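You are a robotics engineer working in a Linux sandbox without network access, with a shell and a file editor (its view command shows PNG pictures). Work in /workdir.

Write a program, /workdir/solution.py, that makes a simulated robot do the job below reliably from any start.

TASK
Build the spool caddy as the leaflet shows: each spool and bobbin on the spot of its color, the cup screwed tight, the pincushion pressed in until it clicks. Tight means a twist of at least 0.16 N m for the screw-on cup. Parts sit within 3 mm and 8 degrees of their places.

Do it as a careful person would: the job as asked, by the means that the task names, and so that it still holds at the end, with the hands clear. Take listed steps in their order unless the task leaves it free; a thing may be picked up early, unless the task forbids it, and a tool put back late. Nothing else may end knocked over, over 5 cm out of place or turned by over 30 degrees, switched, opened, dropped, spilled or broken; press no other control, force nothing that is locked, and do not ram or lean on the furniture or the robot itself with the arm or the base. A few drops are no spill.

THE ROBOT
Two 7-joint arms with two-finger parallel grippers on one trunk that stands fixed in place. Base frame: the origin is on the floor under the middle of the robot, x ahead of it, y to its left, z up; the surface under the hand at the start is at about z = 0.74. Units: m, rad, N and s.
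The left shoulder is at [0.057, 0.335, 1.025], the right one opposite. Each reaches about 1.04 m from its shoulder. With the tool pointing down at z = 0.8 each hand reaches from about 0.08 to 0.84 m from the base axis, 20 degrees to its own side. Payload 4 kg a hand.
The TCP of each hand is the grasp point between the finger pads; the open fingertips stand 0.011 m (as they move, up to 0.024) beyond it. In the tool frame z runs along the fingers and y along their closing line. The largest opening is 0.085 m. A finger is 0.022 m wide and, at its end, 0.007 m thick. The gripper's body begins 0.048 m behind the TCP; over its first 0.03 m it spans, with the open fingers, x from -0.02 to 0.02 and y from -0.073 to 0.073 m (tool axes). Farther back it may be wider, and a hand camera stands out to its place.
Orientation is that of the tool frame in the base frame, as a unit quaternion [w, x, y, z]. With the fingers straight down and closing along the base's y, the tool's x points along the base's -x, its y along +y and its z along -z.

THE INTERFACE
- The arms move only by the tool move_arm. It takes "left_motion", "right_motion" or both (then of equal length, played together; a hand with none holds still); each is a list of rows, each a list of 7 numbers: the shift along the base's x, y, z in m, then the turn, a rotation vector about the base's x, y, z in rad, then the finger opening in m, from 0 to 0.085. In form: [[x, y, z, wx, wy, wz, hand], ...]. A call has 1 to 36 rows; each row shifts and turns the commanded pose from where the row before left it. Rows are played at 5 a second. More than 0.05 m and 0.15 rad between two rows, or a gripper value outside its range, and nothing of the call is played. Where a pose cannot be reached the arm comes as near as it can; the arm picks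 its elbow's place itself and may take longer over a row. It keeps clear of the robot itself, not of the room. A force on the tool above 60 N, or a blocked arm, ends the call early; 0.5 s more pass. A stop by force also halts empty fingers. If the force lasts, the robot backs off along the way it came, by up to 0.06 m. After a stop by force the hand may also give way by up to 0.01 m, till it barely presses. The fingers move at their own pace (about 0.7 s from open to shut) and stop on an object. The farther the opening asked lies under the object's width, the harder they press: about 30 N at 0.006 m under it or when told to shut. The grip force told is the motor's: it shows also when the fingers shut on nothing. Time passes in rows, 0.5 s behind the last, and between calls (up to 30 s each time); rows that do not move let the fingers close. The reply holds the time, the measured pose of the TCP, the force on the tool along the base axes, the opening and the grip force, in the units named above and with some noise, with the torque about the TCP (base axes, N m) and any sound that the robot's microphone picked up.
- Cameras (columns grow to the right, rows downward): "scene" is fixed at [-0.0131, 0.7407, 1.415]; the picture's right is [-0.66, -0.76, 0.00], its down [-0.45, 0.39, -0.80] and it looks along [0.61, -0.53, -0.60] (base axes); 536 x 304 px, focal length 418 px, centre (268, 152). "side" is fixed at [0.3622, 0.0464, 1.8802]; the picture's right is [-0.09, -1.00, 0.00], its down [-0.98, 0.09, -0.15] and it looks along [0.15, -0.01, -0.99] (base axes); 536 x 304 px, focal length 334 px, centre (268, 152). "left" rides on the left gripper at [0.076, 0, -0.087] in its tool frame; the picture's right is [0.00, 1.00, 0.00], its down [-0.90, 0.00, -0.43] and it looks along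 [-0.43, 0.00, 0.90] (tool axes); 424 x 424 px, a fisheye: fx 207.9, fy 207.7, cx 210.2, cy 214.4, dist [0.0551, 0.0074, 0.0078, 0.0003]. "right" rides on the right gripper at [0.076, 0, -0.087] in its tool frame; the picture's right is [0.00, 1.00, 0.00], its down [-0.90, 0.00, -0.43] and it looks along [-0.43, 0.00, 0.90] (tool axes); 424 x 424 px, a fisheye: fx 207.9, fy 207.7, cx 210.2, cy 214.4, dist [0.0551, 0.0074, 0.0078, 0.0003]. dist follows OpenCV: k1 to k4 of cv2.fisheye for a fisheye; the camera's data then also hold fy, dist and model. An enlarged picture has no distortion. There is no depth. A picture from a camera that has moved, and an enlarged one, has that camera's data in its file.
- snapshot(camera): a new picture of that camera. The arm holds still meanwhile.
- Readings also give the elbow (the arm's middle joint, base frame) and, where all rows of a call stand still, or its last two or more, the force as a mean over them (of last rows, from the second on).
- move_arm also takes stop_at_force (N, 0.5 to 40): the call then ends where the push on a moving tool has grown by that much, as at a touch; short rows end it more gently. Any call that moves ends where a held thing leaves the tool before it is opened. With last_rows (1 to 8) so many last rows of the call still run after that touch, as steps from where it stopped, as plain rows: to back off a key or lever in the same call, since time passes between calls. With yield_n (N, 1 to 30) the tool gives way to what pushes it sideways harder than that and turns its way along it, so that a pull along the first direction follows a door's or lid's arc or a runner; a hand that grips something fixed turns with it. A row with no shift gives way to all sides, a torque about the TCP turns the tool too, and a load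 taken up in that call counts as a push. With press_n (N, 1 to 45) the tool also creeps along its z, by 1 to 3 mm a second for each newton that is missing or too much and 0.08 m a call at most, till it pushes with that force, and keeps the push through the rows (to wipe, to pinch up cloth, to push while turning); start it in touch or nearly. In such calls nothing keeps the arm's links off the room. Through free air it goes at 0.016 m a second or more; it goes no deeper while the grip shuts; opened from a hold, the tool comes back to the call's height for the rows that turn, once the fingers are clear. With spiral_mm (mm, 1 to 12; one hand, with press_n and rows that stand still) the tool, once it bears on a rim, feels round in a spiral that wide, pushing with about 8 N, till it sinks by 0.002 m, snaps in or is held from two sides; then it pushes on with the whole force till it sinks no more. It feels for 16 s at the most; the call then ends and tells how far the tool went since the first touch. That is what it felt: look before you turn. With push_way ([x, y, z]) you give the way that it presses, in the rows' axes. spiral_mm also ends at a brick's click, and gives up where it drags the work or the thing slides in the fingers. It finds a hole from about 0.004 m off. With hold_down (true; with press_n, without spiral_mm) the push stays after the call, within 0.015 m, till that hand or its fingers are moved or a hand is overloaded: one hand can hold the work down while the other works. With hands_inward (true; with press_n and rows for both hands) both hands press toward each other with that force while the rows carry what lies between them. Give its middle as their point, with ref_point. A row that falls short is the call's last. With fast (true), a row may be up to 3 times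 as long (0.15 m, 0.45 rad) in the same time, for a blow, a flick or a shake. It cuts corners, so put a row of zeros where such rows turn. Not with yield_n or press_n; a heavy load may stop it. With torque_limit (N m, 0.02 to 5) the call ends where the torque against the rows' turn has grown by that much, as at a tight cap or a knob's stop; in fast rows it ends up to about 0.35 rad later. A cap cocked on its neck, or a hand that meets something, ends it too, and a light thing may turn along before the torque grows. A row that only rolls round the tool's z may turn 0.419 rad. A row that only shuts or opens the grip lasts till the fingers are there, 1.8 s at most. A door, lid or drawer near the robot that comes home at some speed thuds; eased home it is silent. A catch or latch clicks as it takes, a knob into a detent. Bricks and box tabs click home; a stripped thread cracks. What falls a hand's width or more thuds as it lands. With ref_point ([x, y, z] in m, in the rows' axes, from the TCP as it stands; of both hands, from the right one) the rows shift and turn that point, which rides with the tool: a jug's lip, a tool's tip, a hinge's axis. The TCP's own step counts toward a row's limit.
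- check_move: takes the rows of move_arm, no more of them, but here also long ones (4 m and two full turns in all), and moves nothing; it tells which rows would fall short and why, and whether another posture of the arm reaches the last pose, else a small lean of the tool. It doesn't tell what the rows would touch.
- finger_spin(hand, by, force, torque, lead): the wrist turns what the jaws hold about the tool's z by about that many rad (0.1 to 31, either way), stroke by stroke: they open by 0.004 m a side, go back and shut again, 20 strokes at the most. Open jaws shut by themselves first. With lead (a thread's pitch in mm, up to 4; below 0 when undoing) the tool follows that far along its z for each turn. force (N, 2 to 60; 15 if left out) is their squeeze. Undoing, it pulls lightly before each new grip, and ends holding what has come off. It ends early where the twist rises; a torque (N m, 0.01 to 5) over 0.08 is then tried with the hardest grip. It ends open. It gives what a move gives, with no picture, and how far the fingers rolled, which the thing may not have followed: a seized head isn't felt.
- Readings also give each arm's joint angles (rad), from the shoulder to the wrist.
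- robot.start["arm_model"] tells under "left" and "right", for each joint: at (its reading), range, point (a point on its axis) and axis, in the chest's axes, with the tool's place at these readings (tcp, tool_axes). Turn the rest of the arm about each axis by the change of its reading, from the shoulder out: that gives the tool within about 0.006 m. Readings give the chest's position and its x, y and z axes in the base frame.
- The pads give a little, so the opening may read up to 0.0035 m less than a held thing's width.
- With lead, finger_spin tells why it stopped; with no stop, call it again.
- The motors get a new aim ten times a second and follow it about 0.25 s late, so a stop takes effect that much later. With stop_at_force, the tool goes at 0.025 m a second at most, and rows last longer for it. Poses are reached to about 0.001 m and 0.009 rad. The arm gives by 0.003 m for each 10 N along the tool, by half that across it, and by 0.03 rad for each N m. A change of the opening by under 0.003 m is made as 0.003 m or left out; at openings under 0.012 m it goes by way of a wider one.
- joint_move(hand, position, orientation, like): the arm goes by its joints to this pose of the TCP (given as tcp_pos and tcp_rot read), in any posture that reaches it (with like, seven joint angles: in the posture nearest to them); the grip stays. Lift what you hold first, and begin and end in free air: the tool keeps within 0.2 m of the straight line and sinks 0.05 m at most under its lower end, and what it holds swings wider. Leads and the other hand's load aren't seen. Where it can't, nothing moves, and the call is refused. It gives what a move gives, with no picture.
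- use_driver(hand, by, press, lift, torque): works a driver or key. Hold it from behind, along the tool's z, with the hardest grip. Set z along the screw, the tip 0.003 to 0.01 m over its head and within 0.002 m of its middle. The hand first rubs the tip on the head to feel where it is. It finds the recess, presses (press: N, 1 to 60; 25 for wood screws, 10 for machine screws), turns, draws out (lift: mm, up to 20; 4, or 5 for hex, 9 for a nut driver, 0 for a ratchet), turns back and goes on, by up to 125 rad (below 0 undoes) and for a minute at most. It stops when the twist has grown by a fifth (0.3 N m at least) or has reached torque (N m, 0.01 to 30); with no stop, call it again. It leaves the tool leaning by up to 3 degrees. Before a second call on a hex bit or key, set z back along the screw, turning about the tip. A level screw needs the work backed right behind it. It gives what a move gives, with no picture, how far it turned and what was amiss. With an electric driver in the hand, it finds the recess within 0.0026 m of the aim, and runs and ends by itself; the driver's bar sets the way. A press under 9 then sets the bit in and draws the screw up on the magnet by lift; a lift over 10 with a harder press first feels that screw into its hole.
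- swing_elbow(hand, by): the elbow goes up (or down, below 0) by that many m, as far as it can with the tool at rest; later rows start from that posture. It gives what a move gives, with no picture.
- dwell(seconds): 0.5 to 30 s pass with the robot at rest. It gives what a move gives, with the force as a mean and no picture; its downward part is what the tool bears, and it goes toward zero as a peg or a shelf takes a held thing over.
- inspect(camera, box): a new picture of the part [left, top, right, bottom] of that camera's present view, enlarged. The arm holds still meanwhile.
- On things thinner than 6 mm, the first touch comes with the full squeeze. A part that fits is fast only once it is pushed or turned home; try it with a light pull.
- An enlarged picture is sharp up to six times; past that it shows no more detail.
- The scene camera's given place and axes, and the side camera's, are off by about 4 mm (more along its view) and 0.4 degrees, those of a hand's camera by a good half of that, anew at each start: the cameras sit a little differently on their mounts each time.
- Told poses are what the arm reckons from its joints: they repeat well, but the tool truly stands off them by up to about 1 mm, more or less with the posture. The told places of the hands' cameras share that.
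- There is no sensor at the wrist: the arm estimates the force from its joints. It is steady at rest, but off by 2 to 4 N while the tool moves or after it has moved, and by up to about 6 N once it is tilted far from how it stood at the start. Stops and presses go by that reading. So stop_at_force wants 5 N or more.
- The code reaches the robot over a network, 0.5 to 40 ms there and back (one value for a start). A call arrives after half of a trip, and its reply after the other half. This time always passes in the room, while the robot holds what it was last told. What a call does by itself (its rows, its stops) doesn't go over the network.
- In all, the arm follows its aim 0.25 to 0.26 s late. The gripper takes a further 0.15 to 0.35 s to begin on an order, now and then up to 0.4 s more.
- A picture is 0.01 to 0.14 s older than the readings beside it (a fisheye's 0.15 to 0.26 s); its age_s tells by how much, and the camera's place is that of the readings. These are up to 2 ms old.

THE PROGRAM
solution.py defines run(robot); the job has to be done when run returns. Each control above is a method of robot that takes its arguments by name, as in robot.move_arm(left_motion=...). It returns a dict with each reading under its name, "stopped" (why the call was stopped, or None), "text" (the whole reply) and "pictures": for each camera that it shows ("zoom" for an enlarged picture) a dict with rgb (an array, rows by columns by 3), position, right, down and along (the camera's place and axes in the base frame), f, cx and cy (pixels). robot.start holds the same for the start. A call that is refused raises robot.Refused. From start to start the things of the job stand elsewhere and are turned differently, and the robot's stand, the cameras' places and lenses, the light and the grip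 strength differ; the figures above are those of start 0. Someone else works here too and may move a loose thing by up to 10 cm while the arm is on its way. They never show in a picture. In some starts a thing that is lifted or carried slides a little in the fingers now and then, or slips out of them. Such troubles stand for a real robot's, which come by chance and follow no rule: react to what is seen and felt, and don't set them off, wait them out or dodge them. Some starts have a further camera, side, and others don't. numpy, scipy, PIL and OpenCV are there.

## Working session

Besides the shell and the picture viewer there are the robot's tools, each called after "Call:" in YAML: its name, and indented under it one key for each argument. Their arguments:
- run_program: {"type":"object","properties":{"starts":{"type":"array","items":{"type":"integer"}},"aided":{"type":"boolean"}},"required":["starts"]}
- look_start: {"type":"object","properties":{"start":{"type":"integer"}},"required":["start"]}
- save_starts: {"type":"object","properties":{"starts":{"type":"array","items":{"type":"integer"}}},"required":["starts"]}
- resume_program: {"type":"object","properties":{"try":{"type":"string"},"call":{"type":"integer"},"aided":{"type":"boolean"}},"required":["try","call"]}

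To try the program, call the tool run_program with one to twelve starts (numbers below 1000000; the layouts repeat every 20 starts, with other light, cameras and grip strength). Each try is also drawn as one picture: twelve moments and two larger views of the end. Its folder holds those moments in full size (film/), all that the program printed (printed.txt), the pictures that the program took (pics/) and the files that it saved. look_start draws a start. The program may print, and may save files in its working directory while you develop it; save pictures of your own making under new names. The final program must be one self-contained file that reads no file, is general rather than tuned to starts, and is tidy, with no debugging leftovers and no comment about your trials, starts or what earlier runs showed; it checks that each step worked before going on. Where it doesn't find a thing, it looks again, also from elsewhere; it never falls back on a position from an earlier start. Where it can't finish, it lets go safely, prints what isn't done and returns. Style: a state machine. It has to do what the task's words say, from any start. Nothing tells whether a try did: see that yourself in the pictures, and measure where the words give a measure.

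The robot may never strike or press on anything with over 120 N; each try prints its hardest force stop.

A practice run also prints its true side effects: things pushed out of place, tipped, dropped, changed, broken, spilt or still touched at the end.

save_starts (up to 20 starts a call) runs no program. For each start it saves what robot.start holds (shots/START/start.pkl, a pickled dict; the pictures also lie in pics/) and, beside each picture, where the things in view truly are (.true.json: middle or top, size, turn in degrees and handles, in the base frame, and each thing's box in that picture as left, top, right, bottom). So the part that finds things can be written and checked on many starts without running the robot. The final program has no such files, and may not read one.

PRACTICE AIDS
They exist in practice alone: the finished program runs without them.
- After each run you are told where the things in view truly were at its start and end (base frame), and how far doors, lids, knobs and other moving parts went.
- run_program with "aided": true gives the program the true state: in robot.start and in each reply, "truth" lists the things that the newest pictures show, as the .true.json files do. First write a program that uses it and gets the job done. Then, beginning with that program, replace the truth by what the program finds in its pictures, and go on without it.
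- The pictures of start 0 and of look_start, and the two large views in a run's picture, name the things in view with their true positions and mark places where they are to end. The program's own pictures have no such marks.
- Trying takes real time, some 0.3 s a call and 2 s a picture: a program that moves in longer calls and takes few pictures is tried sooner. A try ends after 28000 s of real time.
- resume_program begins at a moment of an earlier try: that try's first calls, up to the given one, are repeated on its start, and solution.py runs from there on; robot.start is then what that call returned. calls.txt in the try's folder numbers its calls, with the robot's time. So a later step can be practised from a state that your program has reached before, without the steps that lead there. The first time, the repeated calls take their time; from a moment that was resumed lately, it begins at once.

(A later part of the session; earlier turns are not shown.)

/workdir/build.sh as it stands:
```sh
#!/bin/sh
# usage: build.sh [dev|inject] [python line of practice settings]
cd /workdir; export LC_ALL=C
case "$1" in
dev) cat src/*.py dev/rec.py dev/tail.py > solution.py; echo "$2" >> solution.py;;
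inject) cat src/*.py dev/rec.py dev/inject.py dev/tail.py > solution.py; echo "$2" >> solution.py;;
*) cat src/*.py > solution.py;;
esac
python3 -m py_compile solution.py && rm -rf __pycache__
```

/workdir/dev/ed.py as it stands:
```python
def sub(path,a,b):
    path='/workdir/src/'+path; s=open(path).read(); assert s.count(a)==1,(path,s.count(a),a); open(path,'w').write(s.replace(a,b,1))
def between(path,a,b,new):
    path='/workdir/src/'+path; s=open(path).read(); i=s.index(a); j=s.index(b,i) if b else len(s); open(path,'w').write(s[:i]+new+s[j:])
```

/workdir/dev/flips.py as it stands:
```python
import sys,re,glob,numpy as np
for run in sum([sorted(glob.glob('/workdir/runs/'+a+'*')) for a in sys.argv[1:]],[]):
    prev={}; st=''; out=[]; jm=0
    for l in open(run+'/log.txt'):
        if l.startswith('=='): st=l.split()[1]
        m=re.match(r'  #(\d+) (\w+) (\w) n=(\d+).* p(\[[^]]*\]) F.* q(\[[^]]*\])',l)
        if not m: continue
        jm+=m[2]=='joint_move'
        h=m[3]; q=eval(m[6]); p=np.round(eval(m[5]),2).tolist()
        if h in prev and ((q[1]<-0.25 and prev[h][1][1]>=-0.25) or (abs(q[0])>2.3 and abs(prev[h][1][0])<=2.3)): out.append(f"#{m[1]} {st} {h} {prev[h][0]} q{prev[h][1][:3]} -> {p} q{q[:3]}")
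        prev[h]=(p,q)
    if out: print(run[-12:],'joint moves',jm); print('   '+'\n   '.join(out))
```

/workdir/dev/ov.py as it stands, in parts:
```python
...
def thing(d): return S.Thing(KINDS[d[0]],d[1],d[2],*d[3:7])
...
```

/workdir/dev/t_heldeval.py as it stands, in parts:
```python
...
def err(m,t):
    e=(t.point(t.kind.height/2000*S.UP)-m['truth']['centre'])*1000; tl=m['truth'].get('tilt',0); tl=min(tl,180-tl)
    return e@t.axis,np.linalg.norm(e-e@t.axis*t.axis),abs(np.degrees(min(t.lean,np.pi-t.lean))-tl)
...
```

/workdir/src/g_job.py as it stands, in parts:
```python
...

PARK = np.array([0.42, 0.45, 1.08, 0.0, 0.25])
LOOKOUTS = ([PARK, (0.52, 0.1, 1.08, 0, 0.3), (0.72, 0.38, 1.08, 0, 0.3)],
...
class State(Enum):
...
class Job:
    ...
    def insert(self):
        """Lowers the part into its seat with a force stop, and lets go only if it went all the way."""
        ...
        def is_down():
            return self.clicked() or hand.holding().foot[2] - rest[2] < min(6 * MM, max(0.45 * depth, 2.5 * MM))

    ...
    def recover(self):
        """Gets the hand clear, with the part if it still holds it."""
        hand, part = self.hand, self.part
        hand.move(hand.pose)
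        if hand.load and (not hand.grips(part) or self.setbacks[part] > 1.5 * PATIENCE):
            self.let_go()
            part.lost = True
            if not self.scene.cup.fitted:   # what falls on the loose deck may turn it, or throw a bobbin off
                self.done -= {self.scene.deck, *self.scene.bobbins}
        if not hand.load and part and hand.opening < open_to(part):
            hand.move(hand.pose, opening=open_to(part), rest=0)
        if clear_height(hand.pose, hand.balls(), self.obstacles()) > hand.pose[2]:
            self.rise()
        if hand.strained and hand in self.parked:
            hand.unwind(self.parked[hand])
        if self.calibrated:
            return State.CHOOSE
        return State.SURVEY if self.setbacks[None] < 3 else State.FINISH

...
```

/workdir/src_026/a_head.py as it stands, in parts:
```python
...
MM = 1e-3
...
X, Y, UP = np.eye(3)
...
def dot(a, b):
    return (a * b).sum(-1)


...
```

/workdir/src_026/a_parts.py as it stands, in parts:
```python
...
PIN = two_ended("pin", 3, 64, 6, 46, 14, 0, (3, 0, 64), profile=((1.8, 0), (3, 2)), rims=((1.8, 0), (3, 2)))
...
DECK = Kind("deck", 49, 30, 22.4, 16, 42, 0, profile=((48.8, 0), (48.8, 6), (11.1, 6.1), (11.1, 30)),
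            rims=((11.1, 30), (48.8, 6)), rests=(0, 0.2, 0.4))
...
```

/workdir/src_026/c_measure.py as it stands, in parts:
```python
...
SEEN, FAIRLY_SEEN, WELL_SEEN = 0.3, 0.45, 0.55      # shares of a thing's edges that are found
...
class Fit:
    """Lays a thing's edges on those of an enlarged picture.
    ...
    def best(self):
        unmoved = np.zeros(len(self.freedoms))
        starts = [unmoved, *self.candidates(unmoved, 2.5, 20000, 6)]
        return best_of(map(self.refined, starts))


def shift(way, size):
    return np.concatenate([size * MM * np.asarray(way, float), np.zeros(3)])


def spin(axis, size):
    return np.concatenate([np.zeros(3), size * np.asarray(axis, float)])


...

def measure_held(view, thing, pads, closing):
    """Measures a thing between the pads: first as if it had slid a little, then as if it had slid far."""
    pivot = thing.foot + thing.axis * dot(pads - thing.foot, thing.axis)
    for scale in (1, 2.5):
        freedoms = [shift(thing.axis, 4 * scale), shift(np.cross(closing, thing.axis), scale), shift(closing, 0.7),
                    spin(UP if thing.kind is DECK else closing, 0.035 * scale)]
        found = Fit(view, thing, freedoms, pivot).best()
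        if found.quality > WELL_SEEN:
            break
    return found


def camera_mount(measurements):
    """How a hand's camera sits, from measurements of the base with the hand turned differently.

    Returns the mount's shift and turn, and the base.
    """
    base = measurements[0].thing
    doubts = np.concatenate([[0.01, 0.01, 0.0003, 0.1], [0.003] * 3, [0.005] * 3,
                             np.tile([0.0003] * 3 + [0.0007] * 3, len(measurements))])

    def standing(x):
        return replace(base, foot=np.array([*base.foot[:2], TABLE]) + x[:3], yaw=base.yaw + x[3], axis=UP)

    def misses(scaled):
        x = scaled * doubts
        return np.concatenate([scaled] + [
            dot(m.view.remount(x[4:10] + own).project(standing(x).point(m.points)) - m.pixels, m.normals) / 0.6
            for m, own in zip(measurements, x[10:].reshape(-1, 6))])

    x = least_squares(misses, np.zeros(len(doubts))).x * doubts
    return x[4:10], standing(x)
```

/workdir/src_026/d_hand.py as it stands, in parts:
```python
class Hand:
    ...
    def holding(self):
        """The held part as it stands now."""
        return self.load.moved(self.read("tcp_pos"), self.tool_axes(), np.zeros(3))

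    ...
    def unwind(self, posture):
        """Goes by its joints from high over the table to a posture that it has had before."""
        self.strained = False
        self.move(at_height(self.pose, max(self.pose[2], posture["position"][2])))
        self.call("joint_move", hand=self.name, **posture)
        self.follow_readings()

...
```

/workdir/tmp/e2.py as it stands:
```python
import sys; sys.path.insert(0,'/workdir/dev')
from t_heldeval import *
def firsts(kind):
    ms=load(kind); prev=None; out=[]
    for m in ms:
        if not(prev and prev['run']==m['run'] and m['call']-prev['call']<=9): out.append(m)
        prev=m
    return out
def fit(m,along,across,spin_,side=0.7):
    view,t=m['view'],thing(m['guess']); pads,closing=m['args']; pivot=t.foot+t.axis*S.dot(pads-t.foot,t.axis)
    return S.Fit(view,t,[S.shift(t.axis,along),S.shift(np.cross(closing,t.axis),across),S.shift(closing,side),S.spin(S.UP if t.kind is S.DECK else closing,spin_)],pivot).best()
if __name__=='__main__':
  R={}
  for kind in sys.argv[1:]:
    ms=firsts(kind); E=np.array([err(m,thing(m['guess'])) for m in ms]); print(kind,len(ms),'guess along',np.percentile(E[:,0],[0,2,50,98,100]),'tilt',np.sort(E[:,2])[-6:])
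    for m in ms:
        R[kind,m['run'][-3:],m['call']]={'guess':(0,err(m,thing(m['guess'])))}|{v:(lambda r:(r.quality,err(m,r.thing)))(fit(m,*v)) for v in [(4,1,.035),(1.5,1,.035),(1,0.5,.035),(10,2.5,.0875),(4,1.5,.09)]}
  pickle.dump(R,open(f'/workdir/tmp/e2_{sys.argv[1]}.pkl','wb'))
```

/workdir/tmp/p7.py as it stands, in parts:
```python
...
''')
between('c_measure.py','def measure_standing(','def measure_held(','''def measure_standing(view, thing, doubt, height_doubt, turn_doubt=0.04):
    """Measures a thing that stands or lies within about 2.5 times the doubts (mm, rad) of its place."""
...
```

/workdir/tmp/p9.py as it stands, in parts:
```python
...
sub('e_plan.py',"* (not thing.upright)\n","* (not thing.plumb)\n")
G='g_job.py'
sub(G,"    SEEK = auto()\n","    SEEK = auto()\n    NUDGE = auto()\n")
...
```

```bash
cd /workdir && python3 - <<'E'
import sys; sys.path.insert(0,'dev')
from ed import *
between('c_measure.py','def measure_held(','def camera_mount','''def measure_held(view, thing, pads, closing):
    """Measures a thing between the pads. It is taken to have slid far only if that fits much better."""
    pivot = thing.foot + thing.axis * dot(pads - thing.foot, thing.axis)

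    def slid(along, across, turned):
        freedoms = [shift(thing.axis, along), shift(np.cross(closing, thing.axis), across), shift(closing, 0.7),
                    spin(UP if thing.kind is DECK else closing, turned)]
        return Fit(view, thing, freedoms, pivot).best()

    little = slid(1.5, 1, 0.035)
    far = little if little.quality > WELL_SEEN else slid(10, 2.5, 0.09)
    return far if far.quality > little.quality + 0.15 else little


''')
sub('g_job.py','PARK = np.array([0.42, 0.45, 1.08, 0.0, 0.25])','PARK = np.array([0.48, 0.45, 1.08, 0.0, 0.12])')
sub('g_job.py','hand.holding().foot[2] - rest[2] < min(6 * MM, max(0.45 * depth, 2.5 * MM))','hand.holding().foot[2] - rest[2] < 3 * MM')
sub('g_job.py','''            hand.unwind(self.parked[hand])
''','''            hand.unwind(self.parked[hand])
            return State.RECOVER
''')
E
cat > tmp/e3.py <<'E'
# does the near/far rule still catch a real slide? shift the guess and see whether it comes back
import sys; sys.path.insert(0,'/workdir/tmp')
from e2 import *
for kind in sys.argv[1:]:
    ms=firsts(kind)[::{'pin':12,'spool':12,'bobbin':12}.get(kind,1)]
    for slide in (3,5,8):
        E=[]
        for m in ms:
            g=thing(m['guess']); g.foot=g.foot+slide*1e-3*g.axis
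            E.append(err(m,S.measure_held(m['view'],g,*m['args']).thing)[0])
        print(kind,slide,np.round(E,1),flush=True)
E
(python3 tmp/e3.py pin spool column > tmp/o1 & python3 tmp/e3.py bobbin cup pincushion deck > tmp/o2; wait); cat tmp/o1 tmp/o2
```

```text
pin 3 [ 0.6  1.3 -4.4  0.3 -0.4  0.4  0.6  1.5  1.2  0.3  0.4  0.7 -0.7  0.1]
pin 5 [ 1.2  2.6 -4.7  1.1  7.2  1.1  1.3  2.2  2.5  1.1  1.3  1.5  0.  -2.7]
pin 8 [-1.  -0.7 -4.2 -1.3  6.1 -1.7 -0.3  0.8 -4.8  4.2 -2.  -0.5 -2.9  7.5]
spool 3 [-0.3 -0.5  0.2 -0.  -0.4  0.3 -0.3 -0.3  0.3  0.2 -1.   0.2 -0.9 -0.4]
spool 5 [ 0.1 -0.4  0.2  0.  -0.3  0.4  0.2 -0.3  0.3  0.2 -0.9  0.2 -0.9 -0.4]
spool 8 [-0.5  6.8  0.1 -0.  -0.5  0.3 -0.4  4.1  4.8  7.6 -1.   0.1 -1.  -0.5]
column 3 [-0.4 -1.3  0.1  0.4 -0.3 -0.6]
column 5 [-0.3 -1.3  0.4  0.4 -0.2  0.1]
column 8 [-0.4 -1.4 -0.4  0.3 -0.4 -0.7]
bobbin 3 [-0.5 -0.9 -0.9 -0.9  0.  -0.5 -0.8  0.  -1.3 -0.1 -0.4 -0.5]
bobbin 5 [-0.3 -0.7 -0.8 -0.8  0.1 -0.4 -0.7  0.2 -1.1 -0.  -0.3 -0.4]
bobbin 8 [-0.7 -2.6  8.2 -1.1 -0.1 -0.7 -0.9 -0.2 -3.4 -1.8 -0.5 -0.7]
cup 3 [-0.   0.7  1.   0.9 -0.6 -0.5 -0.1 -0.3  0.3 -0.1  0.7]
cup 5 [ 0.   0.7  1.1  1.  -0.5 -0.4  0.  -0.2  0.6  0.1  0.9]
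cup 8 [-0.1  1.5  1.3  1.7 -0.6 -0.5 -0.2 -0.4 -0.2 -0.3  1.4]
pincushion 3 [ 1.8  3.2 -0.2  1.8  1.6  2.6  1.3  0.7  1.6  1.1  1.3]
pincushion 5 [ 2.8  4.7 -0.1  2.4  2.2  0.2  2.3  1.3  2.6  2.1  1.7]
pincushion 8 [ 0.7  1.3 -0.   7.7  3.9  0.3  3.6  2.4  0.2  0.1  2.5]
deck 3 [-0.9  0.1 -0.5]
deck 5 [-0.8  0.1 -0.4]
deck 8 [-0.9  0.  -0.6]
```

```bash
cd /workdir && python3 - <<'E'
import sys; sys.path.insert(0,'dev')
from ed import *
sub('c_measure.py','''    little = slid(1.5, 1, 0.035)
''','''    little = slid(1.5 if thing.kind is PIN else 3, 1, 0.035)    # a pin is seen nearly end on
''')
E
./build.sh dev && grep -n "return State.RECOVER" -B3 src/g_job.py | tail -6 && grep -n "^PARK\|rest\[2\] < " src/g_job.py
```

```text
272:            return State.RECOVER
--
538-            self.rise()
539-        if hand.strained and hand in self.parked:
540-            hand.unwind(self.parked[hand])
541:            return State.RECOVER
3:PARK = np.array([0.48, 0.45, 1.08, 0.0, 0.12])
403:            return self.clicked() or hand.holding().foot[2] - rest[2] < 3 * MM
```

Call:
run_program:
  starts: [234,235,237,258,253,241]
  aided: true

```text
start 234: the program ran to its end; ended at 994 s after 554 calls; force stops 0; side effects: none; picture: runs/030_start234/film.png
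truly, at the start (base frame, m): caddy base middle [0.655, -0.03, 0.815], turned -90.0 degrees; spool pin middle [0.605, 0.282, 0.778], turned -90.0 degrees; quilting spool middle [0.741, 0.346, 0.762], turned -83.0 degrees; plastic bobbin middle [0.511, -0.027, 0.746], turned -111.0 degrees; spool pin middle [0.605, 0.246, 0.778], turned -90.0 degrees; quilting spool middle [0.635, 0.512, 0.762], turned 117.0 degrees; plastic bobbin middle [0.711, 0.091, 0.746], turned -123.0 degrees; spool pin middle [0.605, 0.21, 0.778], turned -90.0 degrees; quilting spool middle [0.725, 0.229, 0.762], turned -152.0 degrees; plastic bobbin middle [0.637, -0.446, 0.746], turned -158.0 degrees; spool pin middle [0.605, 0.174, 0.778], turned -90.0 degrees; quilting spool middle [0.734, 0.139, 0.762], turned -88.0 degrees; plastic bobbin middle [0.817, -0.257, 0.746], turned 39.0 degrees; spool pin middle [0.605, 0.138, 0.778], turned -90.0 degrees; quilting spool middle [0.482, 0.143, 0.762], turned 116.0 degrees; plastic bobbin middle [0.721, -0.343, 0.746], turned 144.0 degrees
truly, at the end (base frame, m): caddy base middle [0.655, -0.03, 0.815], turned -91.0 degrees; spool pin middle [0.711, -0.071, 0.78], turned 6.0 degrees; quilting spool middle [0.587, -0.029, 0.784], turned -58.0 degrees; plastic bobbin middle [0.627, -0.049, 0.859], turned -114.0 degrees; quilting spool middle [0.633, -0.095, 0.784], turned 120.0 degrees; plastic bobbin middle [0.665, -0.062, 0.859], turned -118.0 degrees; spool pin middle [0.633, -0.095, 0.78], turned -52.0 degrees; quilting spool middle [0.71, -0.071, 0.784], turned -159.0 degrees; plastic bobbin middle [0.691, -0.03, 0.859], turned 129.0 degrees; spool pin middle [0.635, 0.036, 0.78], turned -48.0 degrees; quilting spool middle [0.712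, 0.01, 0.784], turned -121.0 degrees; plastic bobbin middle [0.667, 0.004, 0.859], turned 73.0 degrees; spool pin middle [0.586, -0.029, 0.78], turned -54.0 degrees; quilting spool middle [0.636, 0.036, 0.784], turned 112.0 degrees; plastic bobbin middle [0.628, -0.009, 0.859], turned 159.0 degrees; turned column middle [0.655, -0.029, 0.804], turned 142.0 degrees
grip (green spool): the fingers did not close on the green spool
The caddy is built.

start 235: the program ran to its end; ended at 857 s after 452 calls; force stops 0; side effects: none; picture: runs/030_start235/film.png
truly, at the start (base frame, m): caddy base middle [0.663, -0.121, 0.815], turned -90.0 degrees; spool pin middle [0.538, 0.154, 0.778], turned -52.0 degrees; quilting spool middle [0.477, -0.029, 0.762], turned 10.0 degrees; plastic bobbin middle [0.434, -0.403, 0.746], turned -136.0 degrees; spool pin middle [0.56, 0.126, 0.778], turned -52.0 degrees; quilting spool middle [0.894, 0.191, 0.762], turned 150.0 degrees; plastic bobbin middle [0.693, 0.05, 0.746], turned 46.0 degrees; spool pin middle [0.582, 0.097, 0.778], turned -52.0 degrees; quilting spool middle [0.467, 0.264, 0.762], turned -47.0 degrees; plastic bobbin middle [0.58, -0.278, 0.746], turned 84.0 degrees; spool pin middle [0.604, 0.069, 0.778], turned -52.0 degrees; quilting spool middle [0.732, 0.29, 0.762], turned -127.0 degrees; plastic bobbin middle [0.527, -0.099, 0.746], turned 164.0 degrees; spool pin middle [0.626, 0.04, 0.778], turned -52.0 degrees; quilting spool middle [0.639, 0.292, 0.762], turned -139.0 degrees; plastic bobbin middle [0.664, -0.512, 0.746], turned 108.0 degrees
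truly, at the end (base frame, m): caddy base middle [0.662, -0.121, 0.815], turned -95.0 degrees; spool pin middle [0.722, -0.086, 0.78], turned -51.0 degrees; quilting spool middle [0.593, -0.115, 0.784], turned 6.0 degrees; plastic bobbin middle [0.634, -0.139, 0.859], turned -105.0 degrees; quilting spool middle [0.637, -0.185, 0.784], turned -165.0 degrees; plastic bobbin middle [0.671, -0.154, 0.859], turned -50.0 degrees; quilting spool middle [0.715, -0.165, 0.784], turned -93.0 degrees; plastic bobbin middle [0.698, -0.123, 0.859], turned -27.0 degrees; spool pin middle [0.636, -0.185, 0.78], turned -10.0 degrees; quilting spool middle [0.722, -0.086, 0.784], turned -118.0 degrees; plastic bobbin middle [0.676, -0.088, 0.859], turned 105.0 degrees; quilting spool middle [0.647, -0.054, 0.784], turned -70.0 degrees; plastic bobbin middle [0.636, -0.098, 0.859], turned 103.0 degrees; turned column middle [0.663, -0.121, 0.804], turned 164.0 degrees; bobbin deck middle [0.663, -0.121, 0.862], turned -94.0 degrees; screw-on cup middle [0.662, -0.121, 0.892], turned 73.0 degrees
The caddy is built.

start 237: the program ran to its end; ended at 911 s after 492 calls; force stops 0; side effects: none; picture: runs/030_start237/film.png
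truly, at the start (base frame, m): caddy base middle [0.441, -0.019, 0.815], turned 30.0 degrees; spool pin middle [0.555, 0.309, 0.778], turned -91.0 degrees; quilting spool middle [0.855, 0.319, 0.762], turned 36.0 degrees; plastic bobbin middle [0.511, -0.241, 0.746], turned 80.0 degrees; spool pin middle [0.554, 0.273, 0.778], turned -91.0 degrees; quilting spool middle [0.723, 0.203, 0.762], turned -43.0 degrees; plastic bobbin middle [0.485, -0.296, 0.746], turned -165.0 degrees; spool pin middle [0.553, 0.237, 0.778], turned -91.0 degrees; quilting spool middle [0.629, 0.175, 0.762], turned -89.0 degrees; plastic bobbin middle [0.538, -0.281, 0.746], turned 7.0 degrees; spool pin middle [0.552, 0.201, 0.778], turned -91.0 degrees; quilting spool middle [0.462, 0.164, 0.762], turned -31.0 degrees; plastic bobbin middle [0.49, -0.501, 0.746], turned 0.0 degrees; spool pin middle [0.551, 0.165, 0.778], turned -91.0 degrees; quilting spool middle [0.41, 0.296, 0.762], turned -15.0 degrees; plastic bobbin middle [0.683, -0.289, 0.746], turned 35.0 degrees
truly, at the end (base frame, m): caddy base middle [0.44, -0.018, 0.815], turned 29.0 degrees; quilting spool middle [0.474, -0.079, 0.784], turned 79.0 degrees; plastic bobbin middle [0.471, -0.033, 0.859], turned 83.0 degrees; spool pin middle [0.449, 0.05, 0.78], turned -63.0 degrees; quilting spool middle [0.508, -0.005, 0.784], turned -55.0 degrees; plastic bobbin middle [0.464, 0.007, 0.859], turned -112.0 degrees; spool pin middle [0.394, -0.069, 0.78], turned -94.0 degrees; quilting spool middle [0.449, 0.051, 0.784], turned -94.0 degrees; plastic bobbin middle [0.423, 0.013, 0.859], turned -4.0 degrees; quilting spool middle [0.379, 0.01, 0.784], turned -31.0 degrees; plastic bobbin middle [0.406, -0.024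, 0.859], turned 45.0 degrees; quilting spool middle [0.394, -0.069, 0.784], turned -8.0 degrees; plastic bobbin middle [0.436, -0.052, 0.859], turned 54.0 degrees; turned column middle [0.44, -0.018, 0.804], turned -7.0 degrees; bobbin deck middle [0.44, -0.018, 0.862], turned 28.0 degrees; screw-on cup middle [0.44, -0.018, 0.892], turned -7.0 degrees
grip (red spool): the fingers did not close on the red spool
grip (yellow spool): the left arm stopped in row 6 (left hand): the held thing left the tool
The caddy is built.

start 258: the program ran to its end; ended at 792 s after 431 calls; force stops 0; side effects: none; picture: runs/030_start258/film.png
truly, at the start (base frame, m): caddy base middle [0.467, -0.232, 0.815], turned -178.0 degrees; spool pin middle [0.57, 0.079, 0.778], turned -83.0 degrees; quilting spool middle [0.711, -0.011, 0.762], turned -97.0 degrees; plastic bobbin middle [0.777, -0.523, 0.746], turned -50.0 degrees; spool pin middle [0.575, 0.043, 0.778], turned -83.0 degrees; quilting spool middle [0.422, 0.076, 0.762], turned 115.0 degrees; plastic bobbin middle [0.564, -0.566, 0.746], turned 9.0 degrees; spool pin middle [0.579, 0.008, 0.778], turned -83.0 degrees; quilting spool middle [0.773, 0.26, 0.762], turned -157.0 degrees; plastic bobbin middle [0.565, -0.402, 0.746], turned -54.0 degrees; spool pin middle [0.583, -0.028, 0.778], turned -83.0 degrees; quilting spool middle [0.702, -0.14, 0.762], turned -100.0 degrees; plastic bobbin middle [0.445, -0.388, 0.746], turned 26.0 degrees; spool pin middle [0.587, -0.064, 0.778], turned -83.0 degrees; quilting spool middle [0.487, -0.018, 0.762], turned -108.0 degrees; plastic bobbin middle [0.67, -0.674, 0.746], turned 165.0 degrees
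truly, at the end (base frame, m): caddy base middle [0.467, -0.232, 0.815], turned -178.0 degrees; spool pin middle [0.429, -0.29, 0.78], turned 13.0 degrees; quilting spool middle [0.465, -0.164, 0.784], turned 168.0 degrees; plastic bobbin middle [0.446, -0.205, 0.859], turned -99.0 degrees; quilting spool middle [0.401, -0.215, 0.784], turned 115.0 degrees; plastic bobbin middle [0.435, -0.244, 0.859], turned 58.0 degrees; spool pin middle [0.401, -0.214, 0.78], turned -83.0 degrees; quilting spool middle [0.429, -0.291, 0.784], turned 156.0 degrees; plastic bobbin middle [0.468, -0.267, 0.859], turned -90.0 degrees; spool pin middle [0.465, -0.164, 0.78], turned -73.0 degrees; quilting spool middle [0.51, -0.286, 0.784], turned -126.0 degrees; plastic bobbin middle [0.501, -0.243, 0.859], turned 35.0 degrees; spool pin middle [0.532, -0.209, 0.78], turned -115.0 degrees; quilting spool middle [0.532, -0.208, 0.784], turned -96.0 degrees; plastic bobbin middle [0.487, -0.203, 0.859], turned -111.0 degrees; turned column middle [0.467, -0.232, 0.804], turned 21.0 degrees
The caddy is built.

start 253: the program ran to its end; ended at 875 s after 469 calls; force stops 0; side effects: none; picture: runs/030_start253/film.png
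truly, at the start (base frame, m): caddy base middle [0.475, -0.041, 0.815], turned -71.0 degrees; spool pin middle [0.528, 0.275, 0.778], turned -86.0 degrees; quilting spool middle [0.615, 0.291, 0.762], turned 133.0 degrees; plastic bobbin middle [0.557, -0.251, 0.746], turned 119.0 degrees; spool pin middle [0.53, 0.239, 0.778], turned -86.0 degrees; quilting spool middle [0.797, 0.399, 0.762], turned -157.0 degrees; plastic bobbin middle [0.637, -0.012, 0.746], turned -41.0 degrees; spool pin middle [0.533, 0.203, 0.778], turned -86.0 degrees; quilting spool middle [0.692, -0.017, 0.762], turned -95.0 degrees; plastic bobbin middle [0.855, -0.347, 0.746], turned 51.0 degrees; spool pin middle [0.535, 0.167, 0.778], turned -86.0 degrees; quilting spool middle [0.721, 0.249, 0.762], turned 30.0 degrees; plastic bobbin middle [0.401, -0.282, 0.746], turned -37.0 degrees; spool pin middle [0.537, 0.131, 0.778], turned -86.0 degrees; quilting spool middle [0.658, 0.222, 0.762], turned 95.0 degrees; plastic bobbin middle [0.611, -0.298, 0.746], turned 169.0 degrees
truly, at the end (base frame, m): caddy base middle [0.475, -0.041, 0.815], turned -77.0 degrees; quilting spool middle [0.407, -0.056, 0.784], turned 127.0 degrees; plastic bobbin middle [0.453, -0.068, 0.859], turned 138.0 degrees; spool pin middle [0.407, -0.056, 0.78], turned -69.0 degrees; quilting spool middle [0.468, -0.11, 0.784], turned -132.0 degrees; plastic bobbin middle [0.493, -0.071, 0.859], turned -58.0 degrees; quilting spool middle [0.538, -0.067, 0.784], turned 165.0 degrees; plastic bobbin middle [0.509, -0.032, 0.859], turned 50.0 degrees; quilting spool middle [0.519, 0.011, 0.784], turned 26.0 degrees; plastic bobbin middle [0.477, -0.006, 0.859], turned -127.0 degrees; quilting spool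 middle [0.438, 0.018, 0.784], turned 89.0 degrees; plastic bobbin middle [0.443, -0.028, 0.859], turned 152.0 degrees; turned column middle [0.475, -0.041, 0.804], turned -51.0 degrees; bobbin deck middle [0.475, -0.041, 0.862], turned -76.0 degrees; screw-on cup middle [0.475, -0.041, 0.892], turned 102.0 degrees; caddy pincushion middle [0.475, -0.041, 0.916], turned -143.0 degrees
grip (pin): the left arm stopped in row 6 (left hand): the held thing left the tool
The pincushion is no longer where it was.
The caddy is built.

start 241: the program ran to its end; ended at 864 s after 465 calls; force stops 0; side effects: none; picture: runs/030_start241/film.png
truly, at the start (base frame, m): caddy base middle [0.671, 0.14, 0.815], turned -91.0 degrees; spool pin middle [0.683, 0.44, 0.778], turned -70.0 degrees; quilting spool middle [0.823, 0.476, 0.762], turned 156.0 degrees; plastic bobbin middle [0.624, -0.229, 0.746], turned 157.0 degrees; spool pin middle [0.695, 0.406, 0.778], turned -70.0 degrees; quilting spool middle [0.542, 0.534, 0.762], turned -37.0 degrees; plastic bobbin middle [0.517, 0.041, 0.746], turned -4.0 degrees; spool pin middle [0.708, 0.372, 0.778], turned -70.0 degrees; quilting spool middle [0.892, 0.433, 0.762], turned 105.0 degrees; plastic bobbin middle [0.528, -0.255, 0.746], turned -178.0 degrees; spool pin middle [0.72, 0.339, 0.778], turned -70.0 degrees; quilting spool middle [0.544, 0.418, 0.762], turned -107.0 degrees; plastic bobbin middle [0.678, -0.17, 0.746], turned 123.0 degrees; spool pin middle [0.733, 0.305, 0.778], turned -70.0 degrees; quilting spool middle [0.6, 0.268, 0.762], turned 73.0 degrees; plastic bobbin middle [0.486, -0.105, 0.746], turned -173.0 degrees
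truly, at the end (base frame, m): caddy base middle [0.672, 0.14, 0.815], turned -95.0 degrees; spool pin middle [0.724, 0.095, 0.78], turned -80.0 degrees; quilting spool middle [0.604, 0.146, 0.784], turned -173.0 degrees; plastic bobbin middle [0.642, 0.123, 0.859], turned 87.0 degrees; quilting spool middle [0.645, 0.077, 0.784], turned -40.0 degrees; plastic bobbin middle [0.679, 0.107, 0.859], turned 65.0 degrees; quilting spool middle [0.724, 0.094, 0.784], turned 160.0 degrees; plastic bobbin middle [0.706, 0.137, 0.859], turned -122.0 degrees; spool pin middle [0.656, 0.208, 0.78], turned -54.0 degrees; quilting spool middle [0.731, 0.176, 0.784], turned -23.0 degrees; plastic bobbin middle [0.686, 0.173, 0.859], turned 70.0 degrees; spool pin middle [0.645, 0.077, 0.78], turned -88.0 degrees; quilting spool middle [0.655, 0.208, 0.784], turned 70.0 degrees; plastic bobbin middle [0.646, 0.163, 0.859], turned -168.0 degrees; turned column middle [0.672, 0.141, 0.804], turned -166.0 degrees; bobbin deck middle [0.672, 0.14, 0.862], turned -95.0 degrees
grip (pin): the left arm stopped in row 6 (left hand): the held thing left the tool
The caddy is built.
```

```bash
cd /workdir && ls && python3 dev/judge.py 030 2>&1 | tail -40
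```

```text
build.sh
dev
pics
runs
shots
solution.py
src
src_016
src_019
src_020
src_022
src_026
start0
tmp
030_start234 snap ins 24 seek 1 turn 0 screw 1 press 1 setd 0 Fmax 19 twist 26 [0.29, 0.67, 0.33, 0.47]
030_start235 snap ins 20 seek 0 turn 0 screw 1 press 1 setd 0 Fmax 20 twist 12 [-0.05, 0.19, 0.54, 0.79]
030_start237 snap ins 22 seek 2 turn 0 screw 1 press 1 setd 0 Fmax 21 twist 10 [-0.01, -0.01, 0.65, 0.74]
030_start241 snap ins 19 seek 1 turn 0 screw 1 press 1 setd 0 Fmax 22 twist 15 [0.4, 0.21, 0.4, 0.71]
030_start253 snap ins 20 seek 2 turn 0 screw 1 press 1 setd 0 Fmax 21 twist 12 [0.25, 0.34, 0.67, 0.74]
030_start258 snap ins 19 seek 0 turn 0 screw 1 press 1 setd 0 Fmax 7 twist 11 [-0.04, 0.34, 0.59, 0.56]
aim/bobbin 0.74(241) p10 0.80; aim/column 0.71(253) p10 0.73; aim/cup 0.78(235) p10 0.81; aim/deck 0.72(234) p10 0.74; aim/hole 0.81(235) p10 0.97; aim/pin 0.57(234) p10 0.62; aim/pincushion 0.76(235) p10 0.83; aim/rod 0.82(241) p10 0.86; aim/spool 0.74(253) p10 0.78; appr/bobbin 0.79(234) p10 0.80; appr/column 0.86(237) p10 0.89; appr/cup 0.85(234) p10 0.85; appr/deck 0.84(253) p10 0.84; appr/pin 0.77(235) p10 0.79; appr/pincushion 0.82(241) p10 0.87; appr/spool 0.84(234) p10 0.87; cali/base 0.90(234) p10 0.94; chec/bobbin 0.79(241) p10 0.82; chec/column 0.78(241) p10 0.80; chec/cup 0.87(234) p10 0.87; chec/deck 0.89(235) p10 0.91; chec/pin 0.82(253) p10 0.86; chec/pincushion 0.82(234) p10 0.82; chec/spool 0.84(258) p10 0.86; scre/cup 0.84(258) p10 0.86
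```

```bash
cd /workdir && cat build.sh && python3 dev/flips.py 030 2>&1 | tail -30
```

```text
#!/bin/sh
# usage: build.sh [dev|inject] [python line of practice settings]
cd /workdir; export LC_ALL=C
case "$1" in
dev) cat src/*.py dev/rec.py dev/tail.py > solution.py; echo "$2" >> solution.py;;
inject) cat src/*.py dev/rec.py dev/inject.py dev/tail.py > solution.py; echo "$2" >> solution.py;;
*) cat src/*.py > solution.py;;
esac
python3 -m py_compile solution.py && rm -rf __pycache__
```

```bash
cd /workdir && ls runs | tail -8; ls runs/030_start234; grep -v "^ *$" runs/030_start234/printed.txt | cut -c1-170 | head -150
```

```text
029_start238
029_start239
030_start234
030_start235
030_start237
030_start241
030_start253
030_start258
calls.txt
film
film.png
log.pkl
log.txt
maps.pkl
meas.pkl
pics
printed.txt
solution.py
grip (green spool): the fingers did not close on the green spool
The caddy is built.
```

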